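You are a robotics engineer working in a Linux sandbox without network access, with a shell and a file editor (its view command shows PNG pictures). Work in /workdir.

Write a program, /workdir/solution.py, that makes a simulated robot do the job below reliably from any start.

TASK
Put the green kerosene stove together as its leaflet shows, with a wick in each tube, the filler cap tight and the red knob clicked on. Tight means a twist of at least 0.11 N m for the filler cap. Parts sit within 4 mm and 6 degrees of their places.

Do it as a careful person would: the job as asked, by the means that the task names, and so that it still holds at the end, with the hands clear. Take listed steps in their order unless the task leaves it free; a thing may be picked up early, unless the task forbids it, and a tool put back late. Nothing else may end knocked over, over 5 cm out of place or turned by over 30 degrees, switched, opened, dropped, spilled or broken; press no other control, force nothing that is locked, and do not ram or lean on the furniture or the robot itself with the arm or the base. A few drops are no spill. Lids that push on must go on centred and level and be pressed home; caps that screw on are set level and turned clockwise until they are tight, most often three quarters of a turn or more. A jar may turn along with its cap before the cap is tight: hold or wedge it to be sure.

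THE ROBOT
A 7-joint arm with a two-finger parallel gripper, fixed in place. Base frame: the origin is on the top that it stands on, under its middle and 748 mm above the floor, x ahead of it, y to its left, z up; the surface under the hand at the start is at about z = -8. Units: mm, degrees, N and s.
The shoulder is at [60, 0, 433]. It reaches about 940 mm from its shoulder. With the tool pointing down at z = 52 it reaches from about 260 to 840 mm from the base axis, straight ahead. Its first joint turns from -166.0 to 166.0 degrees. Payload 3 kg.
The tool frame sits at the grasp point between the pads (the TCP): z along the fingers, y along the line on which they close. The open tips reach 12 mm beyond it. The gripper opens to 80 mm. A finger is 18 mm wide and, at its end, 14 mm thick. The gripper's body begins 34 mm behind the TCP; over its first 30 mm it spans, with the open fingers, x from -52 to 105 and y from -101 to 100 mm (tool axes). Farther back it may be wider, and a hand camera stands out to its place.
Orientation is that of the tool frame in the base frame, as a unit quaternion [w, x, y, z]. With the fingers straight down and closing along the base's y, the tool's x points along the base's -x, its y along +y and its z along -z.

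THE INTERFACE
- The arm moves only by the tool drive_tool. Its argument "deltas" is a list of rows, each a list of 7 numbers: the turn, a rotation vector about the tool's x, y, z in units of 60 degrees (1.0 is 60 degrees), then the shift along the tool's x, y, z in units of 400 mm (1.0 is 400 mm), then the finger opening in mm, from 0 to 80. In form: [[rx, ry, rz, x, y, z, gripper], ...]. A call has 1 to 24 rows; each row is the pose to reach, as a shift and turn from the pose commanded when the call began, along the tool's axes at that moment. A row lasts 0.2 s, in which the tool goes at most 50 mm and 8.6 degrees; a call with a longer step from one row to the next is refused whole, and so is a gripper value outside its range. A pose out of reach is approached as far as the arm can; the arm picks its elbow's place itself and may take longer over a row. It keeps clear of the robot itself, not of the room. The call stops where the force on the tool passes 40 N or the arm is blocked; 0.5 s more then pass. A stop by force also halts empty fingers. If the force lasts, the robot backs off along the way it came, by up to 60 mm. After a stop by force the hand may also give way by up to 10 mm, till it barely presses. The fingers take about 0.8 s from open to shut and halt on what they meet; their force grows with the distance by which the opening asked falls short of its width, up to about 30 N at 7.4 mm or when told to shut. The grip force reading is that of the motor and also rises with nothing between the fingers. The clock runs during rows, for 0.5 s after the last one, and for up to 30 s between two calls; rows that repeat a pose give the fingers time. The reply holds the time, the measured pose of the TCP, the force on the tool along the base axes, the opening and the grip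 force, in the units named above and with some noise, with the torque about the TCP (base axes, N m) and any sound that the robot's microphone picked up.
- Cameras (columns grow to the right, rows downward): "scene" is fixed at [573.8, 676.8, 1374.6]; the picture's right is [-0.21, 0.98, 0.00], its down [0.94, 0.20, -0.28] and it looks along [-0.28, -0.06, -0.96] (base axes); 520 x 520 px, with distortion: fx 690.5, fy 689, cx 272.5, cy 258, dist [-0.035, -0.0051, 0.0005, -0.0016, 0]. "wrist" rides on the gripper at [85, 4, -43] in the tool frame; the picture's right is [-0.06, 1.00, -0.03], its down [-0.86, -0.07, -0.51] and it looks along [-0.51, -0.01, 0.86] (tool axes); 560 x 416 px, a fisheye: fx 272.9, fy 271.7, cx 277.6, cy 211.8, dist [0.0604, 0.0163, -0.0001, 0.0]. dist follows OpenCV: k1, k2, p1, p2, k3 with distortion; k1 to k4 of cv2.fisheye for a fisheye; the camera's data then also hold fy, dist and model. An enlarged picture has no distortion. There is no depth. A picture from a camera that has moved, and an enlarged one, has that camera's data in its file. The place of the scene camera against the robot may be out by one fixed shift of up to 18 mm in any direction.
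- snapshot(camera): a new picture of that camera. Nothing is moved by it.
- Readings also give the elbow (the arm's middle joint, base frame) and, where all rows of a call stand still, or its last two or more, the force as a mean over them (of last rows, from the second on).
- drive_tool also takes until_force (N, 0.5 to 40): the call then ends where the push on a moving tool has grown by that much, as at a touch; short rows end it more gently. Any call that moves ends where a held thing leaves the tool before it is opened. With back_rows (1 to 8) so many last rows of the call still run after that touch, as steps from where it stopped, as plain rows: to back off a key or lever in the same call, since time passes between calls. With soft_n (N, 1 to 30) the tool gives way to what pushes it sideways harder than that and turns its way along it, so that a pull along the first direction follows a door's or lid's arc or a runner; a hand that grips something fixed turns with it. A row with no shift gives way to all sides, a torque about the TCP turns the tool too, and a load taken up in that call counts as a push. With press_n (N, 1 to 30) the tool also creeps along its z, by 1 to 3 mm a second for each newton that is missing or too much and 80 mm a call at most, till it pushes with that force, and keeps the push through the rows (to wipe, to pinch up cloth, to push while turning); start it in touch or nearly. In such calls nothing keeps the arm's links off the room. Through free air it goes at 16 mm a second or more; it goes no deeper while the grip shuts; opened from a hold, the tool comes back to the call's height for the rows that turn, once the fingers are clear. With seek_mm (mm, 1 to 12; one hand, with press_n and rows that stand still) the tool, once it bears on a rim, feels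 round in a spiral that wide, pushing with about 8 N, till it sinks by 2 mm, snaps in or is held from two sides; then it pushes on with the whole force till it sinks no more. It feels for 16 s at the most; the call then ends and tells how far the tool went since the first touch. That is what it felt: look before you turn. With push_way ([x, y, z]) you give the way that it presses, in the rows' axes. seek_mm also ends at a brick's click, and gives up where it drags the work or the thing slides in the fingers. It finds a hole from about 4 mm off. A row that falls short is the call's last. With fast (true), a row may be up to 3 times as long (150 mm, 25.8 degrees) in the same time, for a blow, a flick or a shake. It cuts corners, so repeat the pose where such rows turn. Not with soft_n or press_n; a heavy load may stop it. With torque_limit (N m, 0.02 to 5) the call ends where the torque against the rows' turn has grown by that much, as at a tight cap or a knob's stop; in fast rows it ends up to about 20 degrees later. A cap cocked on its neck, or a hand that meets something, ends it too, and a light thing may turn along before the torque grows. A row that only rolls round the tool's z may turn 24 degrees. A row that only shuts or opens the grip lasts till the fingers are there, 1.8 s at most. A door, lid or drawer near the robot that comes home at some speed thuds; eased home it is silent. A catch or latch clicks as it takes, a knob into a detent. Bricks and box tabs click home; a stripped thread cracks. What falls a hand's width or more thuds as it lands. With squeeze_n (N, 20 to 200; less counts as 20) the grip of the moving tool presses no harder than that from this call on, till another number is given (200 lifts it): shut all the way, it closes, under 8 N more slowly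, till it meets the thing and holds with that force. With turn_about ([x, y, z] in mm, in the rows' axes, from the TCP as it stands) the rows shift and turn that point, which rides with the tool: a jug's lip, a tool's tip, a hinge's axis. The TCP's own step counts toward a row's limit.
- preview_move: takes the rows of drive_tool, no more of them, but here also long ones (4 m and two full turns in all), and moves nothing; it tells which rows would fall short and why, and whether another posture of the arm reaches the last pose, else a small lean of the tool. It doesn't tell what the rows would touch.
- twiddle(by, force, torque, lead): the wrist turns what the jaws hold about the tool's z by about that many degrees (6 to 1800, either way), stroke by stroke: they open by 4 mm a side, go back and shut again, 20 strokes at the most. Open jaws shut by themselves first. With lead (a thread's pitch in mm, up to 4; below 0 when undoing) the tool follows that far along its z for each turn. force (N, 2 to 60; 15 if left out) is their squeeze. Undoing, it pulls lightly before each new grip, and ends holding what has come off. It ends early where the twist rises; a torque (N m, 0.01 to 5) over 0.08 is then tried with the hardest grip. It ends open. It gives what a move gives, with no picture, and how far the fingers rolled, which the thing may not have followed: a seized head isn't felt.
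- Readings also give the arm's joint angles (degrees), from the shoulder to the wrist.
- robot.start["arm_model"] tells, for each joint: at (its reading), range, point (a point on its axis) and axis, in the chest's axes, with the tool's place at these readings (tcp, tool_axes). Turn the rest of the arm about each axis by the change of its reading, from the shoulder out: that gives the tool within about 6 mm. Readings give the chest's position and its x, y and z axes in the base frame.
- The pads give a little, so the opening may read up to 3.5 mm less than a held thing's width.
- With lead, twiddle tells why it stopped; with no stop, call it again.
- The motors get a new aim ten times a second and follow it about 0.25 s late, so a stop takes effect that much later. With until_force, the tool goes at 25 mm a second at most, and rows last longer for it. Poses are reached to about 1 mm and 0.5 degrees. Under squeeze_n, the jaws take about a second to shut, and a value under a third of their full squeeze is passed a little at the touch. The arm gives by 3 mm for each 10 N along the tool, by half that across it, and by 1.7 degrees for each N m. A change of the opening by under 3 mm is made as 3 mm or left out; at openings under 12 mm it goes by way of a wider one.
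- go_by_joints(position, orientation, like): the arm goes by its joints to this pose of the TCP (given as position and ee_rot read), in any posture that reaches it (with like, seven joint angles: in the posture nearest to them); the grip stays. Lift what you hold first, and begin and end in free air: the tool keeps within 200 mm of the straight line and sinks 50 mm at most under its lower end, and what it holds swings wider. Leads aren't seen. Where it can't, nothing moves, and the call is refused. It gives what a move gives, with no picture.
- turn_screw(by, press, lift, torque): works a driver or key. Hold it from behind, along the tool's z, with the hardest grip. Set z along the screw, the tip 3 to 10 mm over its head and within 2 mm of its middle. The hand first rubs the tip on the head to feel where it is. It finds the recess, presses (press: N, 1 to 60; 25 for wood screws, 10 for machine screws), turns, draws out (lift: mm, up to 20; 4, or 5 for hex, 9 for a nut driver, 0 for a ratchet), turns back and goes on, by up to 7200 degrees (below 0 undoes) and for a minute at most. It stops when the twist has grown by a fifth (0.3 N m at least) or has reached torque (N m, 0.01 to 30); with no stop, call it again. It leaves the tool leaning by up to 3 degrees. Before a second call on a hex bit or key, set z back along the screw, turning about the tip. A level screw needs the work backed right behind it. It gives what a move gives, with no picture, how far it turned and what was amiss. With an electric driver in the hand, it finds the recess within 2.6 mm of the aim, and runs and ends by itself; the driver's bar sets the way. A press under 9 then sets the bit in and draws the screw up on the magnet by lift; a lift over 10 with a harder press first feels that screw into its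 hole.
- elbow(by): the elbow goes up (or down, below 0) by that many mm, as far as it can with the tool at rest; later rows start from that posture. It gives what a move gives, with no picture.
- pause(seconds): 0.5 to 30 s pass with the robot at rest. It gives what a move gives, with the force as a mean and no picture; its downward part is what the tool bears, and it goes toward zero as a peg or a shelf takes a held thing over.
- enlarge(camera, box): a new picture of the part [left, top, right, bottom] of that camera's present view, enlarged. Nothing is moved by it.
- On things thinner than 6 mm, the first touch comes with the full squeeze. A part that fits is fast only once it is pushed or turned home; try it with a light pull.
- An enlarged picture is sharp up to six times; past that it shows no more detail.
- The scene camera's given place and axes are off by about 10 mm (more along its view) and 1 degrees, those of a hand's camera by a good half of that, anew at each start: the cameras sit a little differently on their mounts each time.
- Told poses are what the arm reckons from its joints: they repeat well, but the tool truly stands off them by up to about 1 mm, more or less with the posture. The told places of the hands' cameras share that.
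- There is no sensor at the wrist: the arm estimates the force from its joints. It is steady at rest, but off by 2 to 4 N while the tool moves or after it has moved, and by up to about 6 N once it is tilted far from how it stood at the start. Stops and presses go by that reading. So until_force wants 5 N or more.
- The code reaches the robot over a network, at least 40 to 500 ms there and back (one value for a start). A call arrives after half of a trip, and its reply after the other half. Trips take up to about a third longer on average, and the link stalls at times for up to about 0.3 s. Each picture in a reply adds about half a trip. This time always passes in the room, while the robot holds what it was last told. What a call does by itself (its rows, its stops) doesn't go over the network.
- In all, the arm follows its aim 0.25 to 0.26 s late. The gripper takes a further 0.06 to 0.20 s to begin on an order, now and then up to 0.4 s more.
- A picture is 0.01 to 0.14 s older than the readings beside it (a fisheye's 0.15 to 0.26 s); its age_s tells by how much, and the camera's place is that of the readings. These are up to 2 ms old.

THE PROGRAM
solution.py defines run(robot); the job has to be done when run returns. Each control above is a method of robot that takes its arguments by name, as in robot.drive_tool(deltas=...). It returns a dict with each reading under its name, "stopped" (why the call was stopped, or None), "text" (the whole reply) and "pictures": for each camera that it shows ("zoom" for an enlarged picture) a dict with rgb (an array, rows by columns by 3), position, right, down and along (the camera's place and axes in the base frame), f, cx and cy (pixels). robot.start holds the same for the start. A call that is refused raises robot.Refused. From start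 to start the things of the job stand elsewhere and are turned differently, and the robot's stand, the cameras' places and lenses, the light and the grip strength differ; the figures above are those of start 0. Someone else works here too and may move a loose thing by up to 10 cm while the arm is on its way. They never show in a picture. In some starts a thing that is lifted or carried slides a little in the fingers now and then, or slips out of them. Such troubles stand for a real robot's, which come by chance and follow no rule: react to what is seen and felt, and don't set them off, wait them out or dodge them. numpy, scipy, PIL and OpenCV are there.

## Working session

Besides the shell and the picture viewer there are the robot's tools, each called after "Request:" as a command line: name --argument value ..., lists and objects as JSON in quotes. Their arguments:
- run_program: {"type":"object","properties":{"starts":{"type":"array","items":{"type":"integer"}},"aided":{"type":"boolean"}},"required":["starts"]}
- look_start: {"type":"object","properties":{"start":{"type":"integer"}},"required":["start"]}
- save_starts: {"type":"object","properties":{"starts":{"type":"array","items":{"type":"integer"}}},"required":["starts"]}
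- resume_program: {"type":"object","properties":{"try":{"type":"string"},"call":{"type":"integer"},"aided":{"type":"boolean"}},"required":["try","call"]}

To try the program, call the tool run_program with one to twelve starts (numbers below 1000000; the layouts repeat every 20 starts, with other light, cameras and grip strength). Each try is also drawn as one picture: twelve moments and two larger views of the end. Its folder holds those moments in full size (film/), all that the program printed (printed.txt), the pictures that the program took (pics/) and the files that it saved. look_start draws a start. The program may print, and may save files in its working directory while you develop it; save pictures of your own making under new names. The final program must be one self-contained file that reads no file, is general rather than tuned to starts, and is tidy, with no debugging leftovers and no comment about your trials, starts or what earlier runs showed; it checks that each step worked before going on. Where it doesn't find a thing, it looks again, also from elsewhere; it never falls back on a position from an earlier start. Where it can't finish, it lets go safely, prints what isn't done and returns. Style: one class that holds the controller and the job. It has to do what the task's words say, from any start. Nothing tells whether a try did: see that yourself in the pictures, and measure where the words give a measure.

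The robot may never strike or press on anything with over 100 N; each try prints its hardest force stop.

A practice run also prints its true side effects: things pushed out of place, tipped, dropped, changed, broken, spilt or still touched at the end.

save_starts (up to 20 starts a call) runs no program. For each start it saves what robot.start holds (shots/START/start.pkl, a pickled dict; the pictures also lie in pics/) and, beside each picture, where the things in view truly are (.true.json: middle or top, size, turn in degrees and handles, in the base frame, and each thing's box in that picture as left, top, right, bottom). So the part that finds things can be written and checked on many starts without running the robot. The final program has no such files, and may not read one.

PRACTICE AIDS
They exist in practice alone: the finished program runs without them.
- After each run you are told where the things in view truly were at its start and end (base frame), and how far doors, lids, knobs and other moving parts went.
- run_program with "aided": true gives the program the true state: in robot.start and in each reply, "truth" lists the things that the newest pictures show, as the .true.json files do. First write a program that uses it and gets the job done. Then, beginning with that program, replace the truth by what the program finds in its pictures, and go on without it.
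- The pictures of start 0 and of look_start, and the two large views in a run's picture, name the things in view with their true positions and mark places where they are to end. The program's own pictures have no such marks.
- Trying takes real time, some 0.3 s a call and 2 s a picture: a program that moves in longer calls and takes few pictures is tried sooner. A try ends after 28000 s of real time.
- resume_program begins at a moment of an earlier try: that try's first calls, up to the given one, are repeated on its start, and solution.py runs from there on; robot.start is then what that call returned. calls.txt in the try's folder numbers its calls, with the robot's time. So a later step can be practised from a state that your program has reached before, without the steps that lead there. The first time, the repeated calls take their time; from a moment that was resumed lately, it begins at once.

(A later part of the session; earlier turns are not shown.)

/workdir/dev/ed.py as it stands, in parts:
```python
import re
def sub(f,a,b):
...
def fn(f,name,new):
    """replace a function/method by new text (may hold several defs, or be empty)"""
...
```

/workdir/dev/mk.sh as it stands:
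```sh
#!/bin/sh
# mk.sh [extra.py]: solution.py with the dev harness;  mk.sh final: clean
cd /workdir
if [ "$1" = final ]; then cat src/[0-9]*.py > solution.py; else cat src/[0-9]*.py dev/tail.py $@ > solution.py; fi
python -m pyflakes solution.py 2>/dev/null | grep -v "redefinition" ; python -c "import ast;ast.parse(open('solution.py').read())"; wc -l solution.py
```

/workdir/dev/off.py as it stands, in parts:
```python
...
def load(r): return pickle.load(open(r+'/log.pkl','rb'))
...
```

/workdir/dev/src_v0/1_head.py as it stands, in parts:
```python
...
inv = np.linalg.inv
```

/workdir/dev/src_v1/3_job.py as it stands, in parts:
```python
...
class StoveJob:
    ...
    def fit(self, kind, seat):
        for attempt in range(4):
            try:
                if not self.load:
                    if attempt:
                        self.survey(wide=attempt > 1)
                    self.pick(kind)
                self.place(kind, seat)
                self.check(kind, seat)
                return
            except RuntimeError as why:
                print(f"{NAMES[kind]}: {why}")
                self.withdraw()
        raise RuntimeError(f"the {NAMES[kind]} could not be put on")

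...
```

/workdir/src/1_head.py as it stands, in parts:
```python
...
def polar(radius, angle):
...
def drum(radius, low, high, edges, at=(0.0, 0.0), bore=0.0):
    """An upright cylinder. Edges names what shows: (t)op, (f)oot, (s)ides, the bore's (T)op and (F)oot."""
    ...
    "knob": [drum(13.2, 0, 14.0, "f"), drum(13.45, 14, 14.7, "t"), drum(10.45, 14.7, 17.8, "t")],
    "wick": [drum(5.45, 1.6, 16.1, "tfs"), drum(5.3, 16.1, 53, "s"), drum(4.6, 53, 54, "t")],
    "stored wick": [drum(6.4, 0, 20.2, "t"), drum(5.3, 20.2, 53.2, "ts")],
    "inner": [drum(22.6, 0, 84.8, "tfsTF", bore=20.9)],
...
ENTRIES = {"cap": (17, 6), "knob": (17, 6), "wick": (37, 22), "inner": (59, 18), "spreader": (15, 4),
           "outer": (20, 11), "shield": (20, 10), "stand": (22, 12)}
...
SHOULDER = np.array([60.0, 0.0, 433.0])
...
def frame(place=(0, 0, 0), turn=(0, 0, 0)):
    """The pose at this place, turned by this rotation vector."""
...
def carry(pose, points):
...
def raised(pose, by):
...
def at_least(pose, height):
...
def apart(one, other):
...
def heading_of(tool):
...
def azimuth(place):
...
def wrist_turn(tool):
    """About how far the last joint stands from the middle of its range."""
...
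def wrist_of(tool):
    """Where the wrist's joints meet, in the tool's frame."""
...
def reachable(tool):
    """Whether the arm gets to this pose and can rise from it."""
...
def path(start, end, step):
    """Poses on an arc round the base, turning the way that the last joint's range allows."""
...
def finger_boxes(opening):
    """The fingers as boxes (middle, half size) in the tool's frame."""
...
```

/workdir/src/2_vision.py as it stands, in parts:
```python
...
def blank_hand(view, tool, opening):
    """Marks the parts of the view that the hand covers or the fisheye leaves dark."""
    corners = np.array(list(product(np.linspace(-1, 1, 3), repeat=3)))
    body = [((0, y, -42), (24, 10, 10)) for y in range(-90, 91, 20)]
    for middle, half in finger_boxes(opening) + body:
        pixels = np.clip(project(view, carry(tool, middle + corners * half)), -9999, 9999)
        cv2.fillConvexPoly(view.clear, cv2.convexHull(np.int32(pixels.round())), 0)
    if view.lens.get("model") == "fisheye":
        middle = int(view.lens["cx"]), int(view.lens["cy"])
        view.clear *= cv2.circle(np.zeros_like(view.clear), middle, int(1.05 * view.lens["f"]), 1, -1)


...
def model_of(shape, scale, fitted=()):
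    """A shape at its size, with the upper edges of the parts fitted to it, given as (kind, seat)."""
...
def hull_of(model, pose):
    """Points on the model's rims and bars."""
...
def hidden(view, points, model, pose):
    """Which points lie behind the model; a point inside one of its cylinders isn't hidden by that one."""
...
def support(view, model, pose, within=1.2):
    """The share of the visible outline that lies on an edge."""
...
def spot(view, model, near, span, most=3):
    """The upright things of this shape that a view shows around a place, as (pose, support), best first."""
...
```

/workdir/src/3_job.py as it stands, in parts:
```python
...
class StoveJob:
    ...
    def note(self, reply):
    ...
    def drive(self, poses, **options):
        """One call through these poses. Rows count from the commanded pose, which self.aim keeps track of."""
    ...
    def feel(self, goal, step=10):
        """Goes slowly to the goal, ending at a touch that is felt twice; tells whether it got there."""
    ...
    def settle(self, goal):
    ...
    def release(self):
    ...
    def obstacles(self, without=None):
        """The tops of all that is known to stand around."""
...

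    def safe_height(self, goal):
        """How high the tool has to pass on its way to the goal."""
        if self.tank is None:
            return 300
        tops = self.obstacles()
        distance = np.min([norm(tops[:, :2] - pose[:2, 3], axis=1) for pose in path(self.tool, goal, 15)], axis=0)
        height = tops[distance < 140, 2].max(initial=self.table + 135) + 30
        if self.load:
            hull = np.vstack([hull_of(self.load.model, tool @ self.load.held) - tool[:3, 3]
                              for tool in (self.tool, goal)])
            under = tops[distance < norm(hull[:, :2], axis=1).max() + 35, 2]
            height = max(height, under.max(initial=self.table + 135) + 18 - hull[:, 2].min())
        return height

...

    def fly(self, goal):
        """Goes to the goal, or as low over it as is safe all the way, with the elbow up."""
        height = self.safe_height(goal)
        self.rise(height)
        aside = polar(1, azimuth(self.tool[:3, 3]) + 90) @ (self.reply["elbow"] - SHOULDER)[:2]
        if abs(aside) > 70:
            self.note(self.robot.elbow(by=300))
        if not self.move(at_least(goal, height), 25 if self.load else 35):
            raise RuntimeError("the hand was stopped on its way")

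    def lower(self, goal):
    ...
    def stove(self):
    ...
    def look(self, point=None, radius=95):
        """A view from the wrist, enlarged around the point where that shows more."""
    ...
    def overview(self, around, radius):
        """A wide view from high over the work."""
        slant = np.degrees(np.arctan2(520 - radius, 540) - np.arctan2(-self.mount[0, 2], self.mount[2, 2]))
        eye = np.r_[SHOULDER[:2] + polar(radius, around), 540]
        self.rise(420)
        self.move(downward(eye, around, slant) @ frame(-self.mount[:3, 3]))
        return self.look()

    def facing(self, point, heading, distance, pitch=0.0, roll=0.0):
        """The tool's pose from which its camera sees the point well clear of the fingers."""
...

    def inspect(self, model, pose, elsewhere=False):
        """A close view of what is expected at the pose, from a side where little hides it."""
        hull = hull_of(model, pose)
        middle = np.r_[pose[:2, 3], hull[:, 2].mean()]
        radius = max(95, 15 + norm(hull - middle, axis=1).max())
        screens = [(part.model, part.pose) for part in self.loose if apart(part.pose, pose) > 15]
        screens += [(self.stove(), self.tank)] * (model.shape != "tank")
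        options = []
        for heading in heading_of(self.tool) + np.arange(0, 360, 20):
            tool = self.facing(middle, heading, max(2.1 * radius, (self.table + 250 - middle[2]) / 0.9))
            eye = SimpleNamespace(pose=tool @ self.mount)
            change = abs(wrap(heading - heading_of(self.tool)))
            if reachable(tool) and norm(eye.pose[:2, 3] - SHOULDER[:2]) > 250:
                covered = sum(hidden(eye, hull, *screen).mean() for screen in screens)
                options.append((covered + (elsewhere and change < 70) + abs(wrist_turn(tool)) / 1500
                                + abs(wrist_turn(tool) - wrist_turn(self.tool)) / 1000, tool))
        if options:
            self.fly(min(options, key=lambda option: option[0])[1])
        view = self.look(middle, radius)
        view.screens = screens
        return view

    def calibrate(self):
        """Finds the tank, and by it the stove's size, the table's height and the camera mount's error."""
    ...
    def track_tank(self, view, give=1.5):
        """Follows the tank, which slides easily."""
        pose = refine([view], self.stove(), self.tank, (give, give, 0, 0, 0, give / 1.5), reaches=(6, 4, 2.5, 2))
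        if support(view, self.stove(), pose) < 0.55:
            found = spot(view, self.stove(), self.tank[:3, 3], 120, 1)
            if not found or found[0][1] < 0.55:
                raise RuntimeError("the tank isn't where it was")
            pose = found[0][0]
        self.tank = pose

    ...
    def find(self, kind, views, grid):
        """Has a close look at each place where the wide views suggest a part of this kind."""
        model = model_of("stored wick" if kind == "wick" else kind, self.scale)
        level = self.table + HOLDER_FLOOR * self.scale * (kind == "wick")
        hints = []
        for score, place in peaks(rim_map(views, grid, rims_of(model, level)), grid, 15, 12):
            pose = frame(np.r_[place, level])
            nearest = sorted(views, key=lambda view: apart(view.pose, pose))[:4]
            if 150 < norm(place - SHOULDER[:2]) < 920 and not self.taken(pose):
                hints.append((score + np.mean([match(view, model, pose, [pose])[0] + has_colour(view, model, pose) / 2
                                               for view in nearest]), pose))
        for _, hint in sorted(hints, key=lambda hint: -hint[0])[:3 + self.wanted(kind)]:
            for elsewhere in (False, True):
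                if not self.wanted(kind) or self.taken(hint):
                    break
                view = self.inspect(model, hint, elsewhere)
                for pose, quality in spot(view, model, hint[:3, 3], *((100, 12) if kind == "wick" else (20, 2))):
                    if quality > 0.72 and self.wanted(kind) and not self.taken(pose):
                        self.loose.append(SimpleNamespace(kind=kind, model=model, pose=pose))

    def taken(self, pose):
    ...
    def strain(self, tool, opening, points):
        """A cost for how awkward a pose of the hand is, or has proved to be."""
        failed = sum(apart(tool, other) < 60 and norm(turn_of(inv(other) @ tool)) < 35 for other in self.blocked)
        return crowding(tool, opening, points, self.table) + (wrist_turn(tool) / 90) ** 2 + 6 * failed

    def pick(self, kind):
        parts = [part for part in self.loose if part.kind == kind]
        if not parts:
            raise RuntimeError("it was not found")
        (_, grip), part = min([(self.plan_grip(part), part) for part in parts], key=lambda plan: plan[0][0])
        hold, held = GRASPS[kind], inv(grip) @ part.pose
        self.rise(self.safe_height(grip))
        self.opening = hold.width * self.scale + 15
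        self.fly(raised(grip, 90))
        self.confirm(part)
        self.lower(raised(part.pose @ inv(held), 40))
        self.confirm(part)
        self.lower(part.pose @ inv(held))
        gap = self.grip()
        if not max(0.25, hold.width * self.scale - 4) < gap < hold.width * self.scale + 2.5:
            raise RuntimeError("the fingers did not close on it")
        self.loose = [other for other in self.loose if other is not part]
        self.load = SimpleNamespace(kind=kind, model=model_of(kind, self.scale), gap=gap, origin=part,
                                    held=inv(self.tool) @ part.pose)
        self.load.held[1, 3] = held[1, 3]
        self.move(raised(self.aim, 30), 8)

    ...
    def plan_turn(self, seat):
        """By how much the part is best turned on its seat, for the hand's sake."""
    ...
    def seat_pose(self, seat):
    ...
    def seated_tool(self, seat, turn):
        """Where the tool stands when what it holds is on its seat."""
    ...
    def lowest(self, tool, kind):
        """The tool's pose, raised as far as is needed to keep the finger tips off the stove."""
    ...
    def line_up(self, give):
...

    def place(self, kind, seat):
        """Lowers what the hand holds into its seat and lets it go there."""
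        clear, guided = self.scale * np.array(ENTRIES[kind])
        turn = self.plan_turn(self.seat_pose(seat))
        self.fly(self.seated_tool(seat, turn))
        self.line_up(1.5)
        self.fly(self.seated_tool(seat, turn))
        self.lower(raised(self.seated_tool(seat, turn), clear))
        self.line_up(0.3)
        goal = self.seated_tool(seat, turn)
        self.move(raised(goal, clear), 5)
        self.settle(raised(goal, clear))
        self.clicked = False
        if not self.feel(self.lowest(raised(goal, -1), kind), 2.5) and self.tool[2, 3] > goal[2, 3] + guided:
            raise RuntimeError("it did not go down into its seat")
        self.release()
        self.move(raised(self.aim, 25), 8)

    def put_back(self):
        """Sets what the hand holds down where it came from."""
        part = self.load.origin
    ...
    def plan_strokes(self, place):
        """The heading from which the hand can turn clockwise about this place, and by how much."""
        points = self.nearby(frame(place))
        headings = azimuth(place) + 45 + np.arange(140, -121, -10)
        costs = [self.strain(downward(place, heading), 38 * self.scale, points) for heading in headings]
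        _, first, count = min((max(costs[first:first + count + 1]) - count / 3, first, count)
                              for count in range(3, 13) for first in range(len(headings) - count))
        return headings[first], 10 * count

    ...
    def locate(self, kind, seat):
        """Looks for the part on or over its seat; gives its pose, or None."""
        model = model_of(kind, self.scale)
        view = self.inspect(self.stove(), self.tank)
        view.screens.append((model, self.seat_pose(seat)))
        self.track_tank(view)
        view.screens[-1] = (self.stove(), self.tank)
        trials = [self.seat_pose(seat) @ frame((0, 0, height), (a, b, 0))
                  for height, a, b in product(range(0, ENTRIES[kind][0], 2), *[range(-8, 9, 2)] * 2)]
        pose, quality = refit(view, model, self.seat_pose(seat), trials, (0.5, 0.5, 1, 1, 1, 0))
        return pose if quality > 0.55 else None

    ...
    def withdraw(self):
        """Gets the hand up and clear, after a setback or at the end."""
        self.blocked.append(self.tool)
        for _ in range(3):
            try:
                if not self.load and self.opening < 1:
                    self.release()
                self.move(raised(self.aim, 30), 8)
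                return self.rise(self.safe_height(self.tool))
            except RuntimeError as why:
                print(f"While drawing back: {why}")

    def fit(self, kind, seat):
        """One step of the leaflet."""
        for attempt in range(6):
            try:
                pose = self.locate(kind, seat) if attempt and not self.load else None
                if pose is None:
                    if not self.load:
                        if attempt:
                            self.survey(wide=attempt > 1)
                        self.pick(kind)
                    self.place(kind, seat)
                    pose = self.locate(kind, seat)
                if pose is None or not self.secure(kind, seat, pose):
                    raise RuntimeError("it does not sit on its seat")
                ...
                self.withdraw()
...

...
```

```bash
cd /workdir && grep -n "did not go down" -B9 runs/017_start24/dev.txt | cut -c1-200 | sed 's/el[0-9].*j[-0-9,]*//' | head -34; grep -h "locate wick" runs/017_start24/dev.txt | cut -c1-110|head -16
```

```text
182-158 t362 fly<place  [ 42.4 477.8 166.6] h138 F [ 0.  -1.9  1.3] Mz 0.09 g 24.1 28.4 
183-159 t366 feel<lower<place  [ 43.2 477.5  89.8] h138 F [-1.2  0.1  2.9] Mz 0.21 g 24.1 28.9 
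184-   #43 track_load<line_up knob 0.82 [ 43.8 476.9  71.2] tilt 0.6  err [-0.2 -1.  -0.6] tilt 0 slide [ 0.6 -0.  -0.2] [ 0.   0.5 -0. ]
185-   #43 track_load<line_up knob 0.69 [ 39.9 480.5  69. ] tilt 2.0  err [-3.9  2.3 -2.7] tilt 0 slide [-3.9 -0.   1.9] [ 0.1 -2.   0. ]
186-   #43 track_tank<line_up tank 0.85 [117.3 447.2  -6.1] tilt 0.0 yaw 128.4 err [-0.7  0.2 -0.4] tilt 0 yaw 0.4 
187-161 t367 place  [ 41.5 476.8  89.4] h138 F [-1.5 -0.3  1. ] Mz 0.14 g 24.1 28.8 
188-162 t368 settle<place  [ 41.6 476.9  89.5] h138 F [-1.5 -0.3  1. ] Mz 0.14 g 24.1 29.1 
189-163 t370 feel<place  [ 41.8 477.8  83.3] h139 F [-1.9 -2.5  0.9] Mz 0.2 g 24.1 28.8  stopped in row 4: the force on the tool changed by as much a
190-164 t371 feel<place  [ 41.8 477.8  83. ] h139 F [-1.3 -2.6  0.9] Mz 0.25 g 24.1 29.7  stopped in row 2: the force on the tool changed by as much a
191:!! red knob: it did not go down into its seat
--
248-   #50 track_tank<line_up tank 0.90 [118.  446.9  -6.1] tilt 0.0 yaw 128.3 err [ 0.  -0.1 -0.4] tilt 0 yaw 0.3 
249-204 t440 fly<place  [ 98.1 472.1 192.4] h108 F [ 0.2 -1.   1.6] Mz 0.12 g 9.1 29.0 
250-205 t443 feel<lower<place  [ 98.5 472.1 153.1] h109 F [-1.6  0.1  0.6] Mz 0.12 g 9.1 29.1 
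251-   #51 track_load<line_up wick 0.91 [ 98.5 472.5 105.5] tilt 0.1  err [-0.6 -0.4 -0.5] tilt 1 slide [-0.1  0.   0.1] [-0.   0.1  0. ]
252-   #51 track_load<line_up wick 0.92 [ 98.5 472.6 105.5] tilt 0.1  err [-0.6 -0.4 -0.5] tilt 1 slide [-0.1  0.   0.1] [-0.   0.1  0. ]
253-   #51 track_tank<line_up tank 0.89 [117.9 446.9  -6.1] tilt 0.0 yaw 128.3 err [-0.1 -0.1 -0.4] tilt 0 yaw 0.3 
254-207 t444 place  [ 98.6 472.1 153.1] h109 F [-1.5  0.2  0.7] Mz 0.13 g 9.1 28.9 
255-208 t446 feel<place  [ 98.8 472.4 147.2] h109 F [-1.6  0.9 -0.3] Mz 0.23 g 9.1 28.6  stopped in row 5: the force on the tool changed by as much a
256-209 t447 feel<place  [ 98.8 472.2 147.1] h109 F [-1.7  0.7 -0.8] Mz 0.16 g 9.1 29.0  stopped in row 2: the force on the tool changed by as much a
257:!! wick: it did not go down into its seat
--
264-   #52 track_tank<line_up tank 0.90 [118.1 447.   -6.1] tilt 0.0 yaw 128.3 err [ 0.1 -0.  -0.4] tilt 0 yaw 0.3 
265-214 t454 fly<place  [ 98.7 472.3 192.7] h149 F [-0.9 -1.8 -0.1] Mz -0.01 g 9.1 29.2 
266-215 t456 feel<lower<place  [ 98.6 472.1 152.6] h149 F [-1.9 -0.4  2.1] Mz 0.31 g 9.1 29.1 
267-   #53 track_load<line_up wick 0.95 [ 98.2 472.5 105. ] tilt 0.3  err [ 0.1 -0.5 -0.9] tilt 1 slide [-0.1 -0.   0.1] [-0.1  0.3  0. ]
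268-   #53 track_load<line_up wick 0.96 [ 98.2 472.5 105. ] tilt 0.3  err [ 0.1 -0.5 -0.9] tilt 1 slide [-0.1 -0.   0.1] [0.  0.3 0. ]
269-   #53 track_tank<line_up tank 0.89 [117.7 447.1  -6.1] tilt 0.0 yaw 128.4 err [-0.3  0.1 -0.4] tilt 0 yaw 0.4 
270-217 t458 place  [ 98.1 471.8 153.1] h149 F [-1.5  0.4  2.2] Mz 0.21 g 9.1 29.1 
271-218 t459 feel<place  [ 97.6 472.5 147. ] h149 F [-0.9 -0.2  2.4] Mz 0.17 g 9.1 29.6  stopped in row 5: the force on the tool changed by as much a
272-219 t460 feel<place  [ 98.1 472.3 146.5] h149 F [-0.3  0.5  2.3] Mz 0.11 g 9.1 28.0  stopped in row 2: the force on the tool changed by as much a
273:!! wick: it did not go down into its seat
   #56 locate wick 0.73 [ 97.7 471.9  72. ] tilt 0.3  err [-0.4 -0.1  0.1] tilt 0 
   #56 locate wick 0.80 [ 97.8 471.7  75.9] tilt 3.8  err [ 1.4 -0.6  3.9] tilt 0 
   #61 locate wick 0.62 [ 85.9 442.   72.1] tilt 0.7  err [ 0.1 -0.8  0.2] tilt 0 
   #61 locate wick 0.70 [ 86.  441.8  74. ] tilt 2.8  err [ 1.1 -0.7  2. ] tilt 0 
   #66 locate wick 0.68 [105.8 417.1  71.9] tilt 0.4  err [-1.2  0.3 -0. ] tilt 0 
   #66 locate wick 0.68 [105.8 417.1  71.9] tilt 0.4  err [-1.2  0.3 -0. ] tilt 0 
   #71 locate wick 0.70 [137.6 421.7  71.6] tilt 0.5  err [-0.4 -0.1 -0.3] tilt 0 
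   #71 locate wick 0.72 [137.6 421.6  75.9] tilt 3.4  err [ 1.  -0.7  3.9] tilt 0 
   #76 locate wick 0.67 [149.4 451.1  71.8] tilt 0.3  err [-0.4  0.2 -0.1] tilt 0 
   #76 locate wick 0.85 [149.3 451.1  78. ] tilt 5.1  err [-0.2 -2.1  5.9] tilt 0 
   #82 locate wick 0.62 [129.3 475.4  71.4] tilt 0.5  err [ 0.5 -1.7 -0.5] tilt 0 
   #82 locate wick 0.84 [129.3 475.4  79.8] tilt 5.4  err [ 2.4 -2.6  7.7] tilt 0 
   #84 locate wick 0.61 [129.  476.5  71.8] tilt 0.8  err [-0.2 -0.7 -0.2] tilt 0 
   #84 locate wick 0.76 [129.1 476.5  81.6] tilt 9.5  err [-1.5 -4.3  9.3] tilt 0 
   #86 locate wick 0.59 [128.8 476.8  71.7] tilt 0.7  err [-0.5 -0.3 -0.2] tilt 0 
   #86 locate wick 0.78 [129.1 476.5  81.3] tilt 9.1  err [-1.6 -4.1  9. ] tilt 0 
```

```bash
cd /workdir && grep -n "isn't where" -B4 runs/017_start30/dev.txt | cut -c1-170 | head -12; grep "shield" runs/017_start30/dev.txt | head -8 | cut -c1-120; grep "survey cap" runs/017_start34/dev.txt | head -16 | cut -c1-100 | awk 'NR%2'; K=2 C=100 python dev/pv.py 017_start24 3 66 82 84
```

```text
101-   #40 track_load<line_up cap 0.90 [493.2 312.1  69.4] tilt 0.1  err [0.2 0.1 0.8] tilt 0 slide [-0.1 -0.   0.1] [ 0.  -0.2  0. ]
102-   #40 track_load<line_up cap 0.90 [494.2 312.3  68.9] tilt 0.6  err [1.1 0.2 0.4] tilt 0 slide [-0.9 -0.   0.5] [ 0.  -0.6 -0. ]
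103-   #40 track_tank<line_up tank 0.52 [415.  298.5  -5.3] tilt 0.0 yaw 99.2 err [-0.   0.5 -0.5] tilt 0 yaw 0.2 
104-   #40 track_tank<line_up tank 0.26 [504.4 314.3  -5.3] tilt 0.0 yaw 49.3 err [89.4 16.3 -0.5] tilt 0 yaw -49.7 
105:!! filler cap: the tank isn't where it was
--
224-   #48 track_load<line_up knob 0.81 [364.6 361.   70.9] tilt 0.1  err [-0.4 -0.   0.1] tilt 0 slide [ 0.  0. -0.] [ 0.  -0.2 -0. ]
225-   #48 track_load<line_up knob 0.77 [363.5 363.4  69.6] tilt 1.3  err [-1.4  2.3 -1.1] tilt 0 slide [-2.3  0.2  1.2] [-0.3 -1.3 -0.1]
226-   #48 track_tank<line_up tank 0.52 [415.  298.5  -5.3] tilt 0.0 yaw 99.0 err [ 0.   0.5 -0.5] tilt 0 yaw 0.0 
227-   #48 track_tank<line_up tank 0.53 [415.  298.5  -5.3] tilt 0.0 yaw 99.1 err [ 0.   0.5 -0.5] tilt 0 yaw 0.1 
228:!! red knob: the tank isn't where it was
--
   #23 find<survey shield 0.00 [253.2 -56.9  -5.3] tilt 0.0  err [-81.8 -80.9   0. ] tilt 0 
   #23 find<survey shield 0.00 [253.2 -56.9  -5.3] tilt 0.0  err [-81.8 -80.9   0. ] tilt 0 
   #24 find<survey shield 0.00 [253.2 -56.9  -5.3] tilt 0.0  err [-81.8 -80.9   0. ] tilt 0 
   #24 find<survey shield 0.00 [253.2 -56.9  -5.3] tilt 0.0  err [-81.8 -80.9   0. ] tilt 0 
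   #25 find<survey shield 0.00 [265.2 -46.9  -5.3] tilt 0.0  err [-69.8 -70.9   0. ] tilt 0 
   #25 find<survey shield 0.00 [265.2 -46.9  -5.3] tilt 0.0  err [-69.8 -70.9   0. ] tilt 0 
   #26 find<survey shield 0.00 [265.2 -46.9  -5.3] tilt 0.0  err [-69.8 -70.9   0. ] tilt 0 
   #26 find<survey shield 0.00 [265.2 -46.9  -5.3] tilt 0.0  err [-69.8 -70.9   0. ] tilt 0 
   #30 find<survey cap 0.49 [ 152.8 -688.3    0.4] tilt 0.0  err [-138.2 -605.3    0.7] tilt 0 
   #31 find<survey cap 0.46 [ 152.7 -687.2    0.4] tilt 0.0  err [-138.3 -604.2    0.7] tilt 0 
   #32 find<survey cap 0.24 [ 254.8 -117.3    0.4] tilt 0.0  err [-36.2 -34.3   0.7] tilt 0 
   #33 find<survey cap 0.24 [ 256.2 -115.4    0.4] tilt 0.0  err [-34.8 -32.4   0.7] tilt 0 
   #34 find<survey cap 0.49 [ 109.5 -743.     0.4] tilt 0.0  err [-181.5 -660.     0.7] tilt 0 
   #35 find<survey cap 0.47 [ 110.6 -742.1    0.4] tilt 0.0  err [-180.4 -659.1    0.7] tilt 0 
   #36 find<survey cap 0.51 [ 154.6 -411.7    0.4] tilt 0.0  err [-136.4 -328.7    0.7] tilt 0 
   #37 find<survey cap 0.42 [ 158.5 -421.2    0.4] tilt 0.0  err [-132.5 -338.2    0.7] tilt 0 
```

View /workdir/v/a.png

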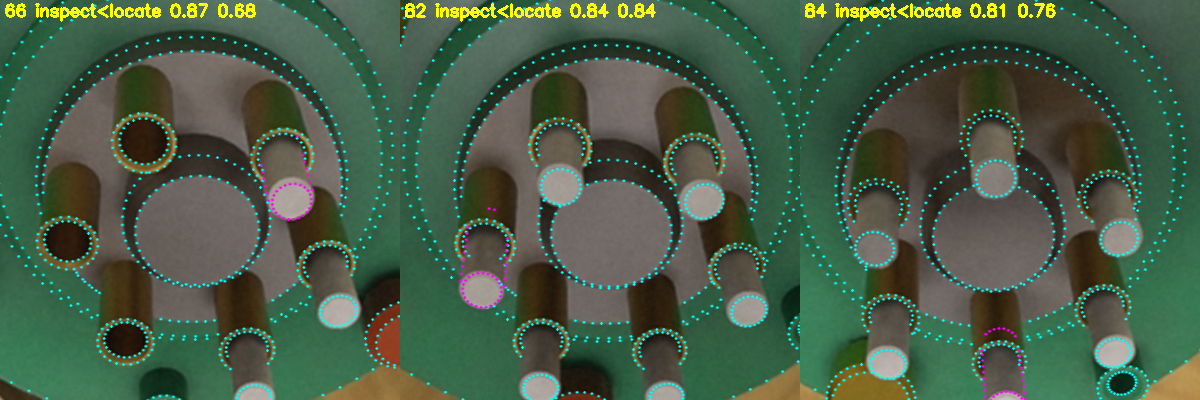

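```bash
cd /workdir && for s in 24 30 34 21; do grep -o " j[-0-9]*,[-0-9]*,[-0-9]*," runs/017_start$s/dev.txt | awk -F, '{a=$3<0?-$3:$3; h[int(a/15)]++} END{for(k=0;k<8;k++) printf "%d ",h[k]; print ""}'; done; sed -n 196,268p runs/017_start21/dev.txt | grep -v "#" | awk '{print $1,$3}{for(i=4;i<=NF;i++) if($i~/^(h-?[0-9]|el[0-9]|j-?[0-9])/) printf " %s",$i; printf "|"}' | tr -d '\n' | sed 's/<[a-z<]*//g'; echo; grep -c "elbow" runs/017*/dev.txt; grep "elbow" -B1 runs/017_start30/dev.txt | grep -o "el[0-9].*" | head -8;  K=1.3 python dev/pv.py 017_start30 2 40 48
```

```text
238 69 12 1 0 0 0 0 
236 145 33 17 13 4 23 7 
116 77 30 6 1 0 0 0 
56 83 10 6 26 26 28 8 
165 rise h172 el757,18 j51,-9,20,-102|166 overview h8 el739,2 j13,6,-5,-0|168 overview h18 el659,7 j22,32,-4,-1|170 overview h28 el739,-0 j28,6,0,0|172 overview h38 el658,-8 j34,32,6,2|174 overview h48 el739,-5 j38,6,11,1|176 overview h58 el657,-22 j48,32,16,5|178 overview h68 el739,-10 j48,6,21,2|180 overview h78 el654,-37 j61,34,25,8|182 overview h88 el739,-16 j58,7,32,3|184 overview h98 el651,-46 j77,35,32,10|186 overview h108 el738,-21 j71,7,39,4|188 overview h118 el645,-60 j92,38,40,12|190 overview h128 el737,-31 j81,9,50,5|192 fly h88 el756,18 j53,-8,25,-14|194 fly h108 el733,-16 j39,-38,-4,-71|196 fly h168 el669,-45 j77,30,18,-62|198 fly h168 el586,-42 j90,48,17,-56|201 fly h148 el561,-28 j77,53,12,-56|203 fly h128 el638,-22 j75,36,8,-40|205 fly h68 el705,20 j42,19,-11,-43|207 fly h48 el631,42 j24,38,-16,-47|209 fly h128 el610,3 j10,43,-1,-120|211 fly h108 el578,10 j8,49,-4,-106|213 fly h28 el602,51 j22,45,-19,-32|215 rise h28 el636,49 j24,38,-22,-32|216 fly h99 el704,-4 j71,19,2,-25|217 fly h174 el583,-269 j58,62,90,14|218 fly h176 el435,-303 j63,92,98,19|
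runs/017_start21/dev.txt:45
runs/017_start24/dev.txt:2
runs/017_start30/dev.txt:15
runs/017_start34/dev.txt:9
el610,-8 j66,43,3,-80 out of reach, approached as far as the arm can: row 1
el680,56 j59,27,-21,12 out of reach, approached as far as the arm can: row 1
el662,-109 j-4,33,37,-116
el677,-51 j15,28,19,-129 out of reach, approached as far as the arm can: row 1
el710,72 j36,19,-38,-65
el715,43 j22,16,-25,-57 out of reach, approached as far as the arm can: row 1
el677,81 j95,29,-37,52
el682,61 j88,27,-29,56 out of reach, approached as far as the arm can: row 1
```

View /workdir/v/a.png

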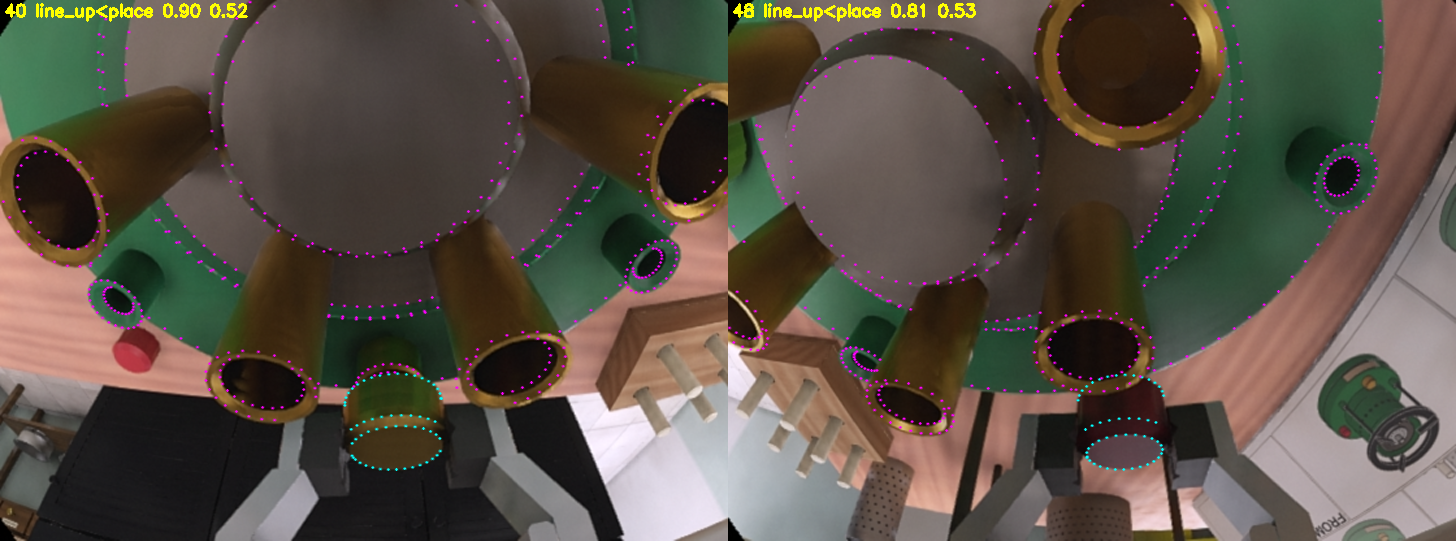

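```bash
cd /workdir
cat > dev/p2.py <<'E'
from ed import *
sub(1,'''    "wick": [drum(5.45, 1.6, 16.1, "tfs"), drum(5.3, 16.1, 53, "s"), drum(4.6, 53, 54, "t")],
''','''    "wick": [drum(5.45, 1.0, 16.1, "tfs"), drum(5.25, 16.1, 53.2, "ts")],
    "held wick": [drum(5.45, 1.6, 16.1, "tfs"), drum(5.3, 16.1, 53, "s"), drum(4.6, 53, 54, "t")],
''')
fn(1,'crowding','''
def body_boxes(tool):
    """The hand's body, its camera, the wrist and the forearm's end, likewise."""
    return [((0, 0, -52), (20, 101, 18)), ((0, 0, -90), (28, 101, 20)), ((-36, 0, -78), (16, 16, 32)),
            ((65, 0, -78), (48, 20, 32)), ((0, 0, -195), (50, 50, 85)), (wrist_of(tool) - (0, 0, 33), (55, 55, 90))]


def box_points(middle, half, spacing):
    axes = [np.linspace(-h, h, int(2 * h / spacing) + 2) for h in half]
    return middle + np.stack(np.meshgrid(*axes), axis=-1).reshape(-1, 3)


def crowding(tool, opening, points, table):
    """A cost for how near the hand comes to the points or the table; from about 10 on, it touches."""
    local = carry(inv(tool), points)
    cost = 0.0
    for boxes, wanted in ((finger_boxes(opening), 8), (body_boxes(tool), 25)):
        for middle, half in boxes:
            room = min((np.abs(local - middle) - half).max(1).min(initial=99),
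                       carry(tool, middle)[2] - np.abs(tool[2, :3]) @ half - table + 2)
            cost += 4 * max(0, 1 - room / wanted) + 3 * max(0, 2 - room)
    return cost


def skyline(tops, spread):
    """A function that tells the greatest height within the spread of some points."""
    def cells(points):
        return tuple(np.clip(np.round(points[:, :2].T / 5).astype(int) + 300, 0, 599))

    heights = np.full((600, 600), -99, np.float32)
    np.maximum.at(heights, cells(tops), tops[:, 2])
    heights = cv2.dilate(heights, cv2.getStructuringElement(cv2.MORPH_ELLIPSE, (2 * (spread // 5) + 1,) * 2))
    return lambda points: heights[cells(points)]
''')
sub(2,'''    corners = np.array(list(product(np.linspace(-1, 1, 3), repeat=3)))
''','')
sub(2,'carry(tool, middle + corners * half)','carry(tool, box_points(middle, half, 12))')
fn(3,'move','''
    def follow(self, poses, **options):
        """Goes through the poses and tells whether it got to the last."""
        for first in range(0, len(poses), 23):
            leg = poses[first:first + 23]
            self.drive(leg + leg[-1:], **options)
            if self.reply["stopped"] or apart(leg[-1], self.tool) > 8:
                return False
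        return True

    def move(self, goal, step=40, **options):
        return self.follow(path(self.aim, goal, step), **options)
''')
fn(3,'safe_height','''
    def route(self, goal):
        """Poses over all obstacles to the goal, or to as low over it as is clear. A load is carried low."""
        if self.tank is None:
            return path(self.aim, at_least(goal, 300), 35)
        spread, margin, least = (22, 12, 30) if self.load else (45, 25, 150)
        below = skyline(self.obstacles(), spread)
        poses, heights = [self.aim] + path(self.aim, goal, 20), []
        for pose in poses:
            points = [box_points(*box, 15) for box in finger_boxes(self.reply["finger_gap"]) + body_boxes(pose)]
            points = carry(pose, np.vstack(points + ([hull_of(self.load.model, self.load.held)] if self.load else [])))
            heights.append(pose[2, 3] + (np.maximum(below(points) + margin, self.table + least) - points[:, 2]).max())
        heights[0], heights[-1] = max(heights[0], self.aim[2, 3]), max(heights[-1], goal[2, 3])
        steps = np.abs(np.subtract.outer(range(len(poses)), range(len(poses))))
        heights = (heights - 20 * np.maximum(steps - 1, 0)).max(1)
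        poses = [raised(pose, height - pose[2, 3]) for pose, height in zip(poses, heights)]
        return path(self.aim, poses[0], 25) + poses[1:]
''')
fn(3,'fly','''
    def fly(self, goal):
        """Goes along the route to the goal, after raising an elbow that has sunk to one side."""
        for _ in range(3):
            if not self.load and abs(polar(1, azimuth(self.tool[:3, 3]) + 90) @ (self.reply["elbow"] - SHOULDER)[:2]) > 90:
                self.note(self.robot.elbow(by=300))
        if not self.follow(self.route(goal)) and (self.reply["stopped"] or not self.follow(self.route(goal))):
            self.blocked.append(goal)
            raise RuntimeError("the hand was stopped on its way")
''')
fn(3,'rise','''
    def rise(self, by):
        self.move(raised(self.aim, by), 10)
''')
s=open('/workdir/src/3_job.py').read()
import re
s=re.sub(r'self\.move\(raised\(self\.aim, (\d+)\), 8\)',r'self.rise(\1)',s); open('/workdir/src/3_job.py','w').write(s)
sub(3,'''        self.rise(420)
''','''        if self.tool[2, 3] < 400:
            self.move(at_least(self.aim, 420))
''')
sub(3,'return self.rise(self.safe_height(self.tool))','return self.fly(self.aim)')
fn(3,'inspect','''
    def inspect(self, model, pose, elsewhere=False):
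        """A close view of what is expected at the pose, from a side where little hides it."""
        hull = hull_of(model, pose)
        middle = (hull.min(0) + hull.max(0)) / 2
        radius = max(95, 10 + norm(hull - middle, axis=1).max())
        screens = [(part.model, part.pose) for part in self.loose if apart(part.pose, pose) > 15]
        screens += [(self.stove(), self.tank)] * (model.shape != "tank")
        options = []
        for heading, pitch in product(heading_of(self.tool) + np.arange(0, 360, 20), (0, -25, -50)):
            tool = self.facing(middle, heading, max(2.1 * radius, (self.table + 250 - middle[2]) / 0.9), pitch)
            eye = SimpleNamespace(pose=tool @ self.mount)
            if reachable(tool):
                covered = sum(hidden(eye, hull, *screen).mean() for screen in screens)
                options.append((covered + (elsewhere and apart(eye.pose, self.tool @ self.mount) < 110) - pitch / 100
                                + (abs(wrist_turn(tool)) + abs(wrist_turn(tool) - wrist_turn(self.tool))) / 1200, tool))
        if not options:
            raise RuntimeError("it can't be looked at")
        self.fly(min(options, key=lambda option: option[0])[1])
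        view = self.look(middle, radius)
        view.screens = screens
        return view
''')
sub(3,'''        if support(view, self.stove(), pose) < 0.55:
            found = spot(view, self.stove(), self.tank[:3, 3], 120, 1)
''','''        if support(view, self.stove(), pose) < 0.42:
            found = spot(view, self.stove(), self.tank[:3, 3], 120)
''')
sub(3,'''            if 150 < norm(place - SHOULDER[:2]) < 920 and not self.taken(pose):
''','''            aside = min(abs(azimuth(view.pose[:3, 3]) - azimuth(place)) for view in views)
            if 150 < norm(place - SHOULDER[:2]) < 920 and aside < 8 and not self.taken(pose):
''')
sub(3,'''                view = self.inspect(model, hint, elsewhere)
''','''                try:
                    view = self.inspect(model, hint, elsewhere)
                except RuntimeError:
                    continue
''')
sub(3,'''        self.rise(self.safe_height(grip))
        self.opening = hold.width''','''        self.opening = hold.width''')
sub(3,'''        self.load = SimpleNamespace(kind=kind, model=model_of(kind, self.scale), gap=gap, origin=part,
                                    held=inv(self.tool) @ part.pose)''','''        self.load = SimpleNamespace(kind=kind, model=model_of("held wick" if kind == "wick" else kind, self.scale),
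                                    gap=gap, origin=part, held=inv(self.tool) @ part.pose)''')
fn(3,'place','''
    def place(self, kind, seat):
        """Lowers what the hand holds into its seat and lets it go there."""
        clear, guided = self.scale * np.array(ENTRIES[kind])
        turn = self.plan_turn(self.seat_pose(seat))
        self.fly(self.seated_tool(seat, turn))
        self.line_up(1.5)
        self.move(at_least(self.seated_tool(seat, turn), self.aim[2, 3]), 10)
        self.lower(raised(self.seated_tool(seat, turn), clear))
        self.line_up(0.3)
        goal = self.seated_tool(seat, turn)
        self.settle(raised(goal, clear))
        self.clicked = False
        if not self.feel(self.lowest(raised(goal, -1), kind), 2.5) and self.tool[2, 3] > goal[2, 3] + guided:
            self.drive([self.aim] * 3, press_n=8, seek_mm=3, push_way=(-self.aim[2, :3]).tolist())
            if self.tool[2, 3] > goal[2, 3] + guided:
                raise RuntimeError("it did not go down into its seat")
        self.release()
        self.rise(25)
''')
sub(3,'''        view = self.inspect(self.stove(), self.tank)
        view.screens.append((model, self.seat_pose(seat)))
''','''        view = self.inspect(model, self.seat_pose(seat))
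        view.screens[-1] = (model, self.seat_pose(seat))
''')
sub(3,'''        trials = [self.seat_pose(seat) @ frame((0, 0, height), (a, b, 0))
                  for height, a, b in product(range(0, ENTRIES[kind][0], 2), *[range(-8, 9, 2)] * 2)]
''','''        leans = [0] if kind == "wick" else range(-8, 9, 2)
        trials = [self.seat_pose(seat) @ frame((0, 0, height), (a, b, 0))
                  for height, a, b in product(range(0, ENTRIES[kind][0], 2), leans, leans)]
''')
sub(3,'max(costs[first:first + count + 1]) - count / 3, first, count)','max(6, *costs[first:first + count + 1]) - count / 3, first, count)')
sub(3,'''        _, first, count = min((max(6, *costs[first:first + count + 1]) - count / 3, first, count)
''','''        _, first, count = min((max(costs[first:first + count + 1]) - count / 2, first, count)
''')
sub(3,'for attempt in range(6):','for attempt in range(4):')
E
python dev/p2.py && dev/mk.sh && cat > dev/sm.sh <<'E'
#!/bin/sh
# sm.sh RUN_prefix pattern [B] [A]: compact grep in the logs
grep -n -B${3:-0} -A${4:-0} -- "$2" runs/$1*/dev.txt | sed 's/^runs.[0-9]*_start//; s/.dev.txt//; s/ el[0-9][-0-9,]* j[-0-9,]*//; s/: the force on the tool changed.*/ TOUCH/; s/  */ /g' | cut -c1-${W:-170}
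E
chmod +x dev/sm.sh
```

```text
1211 solution.py
```

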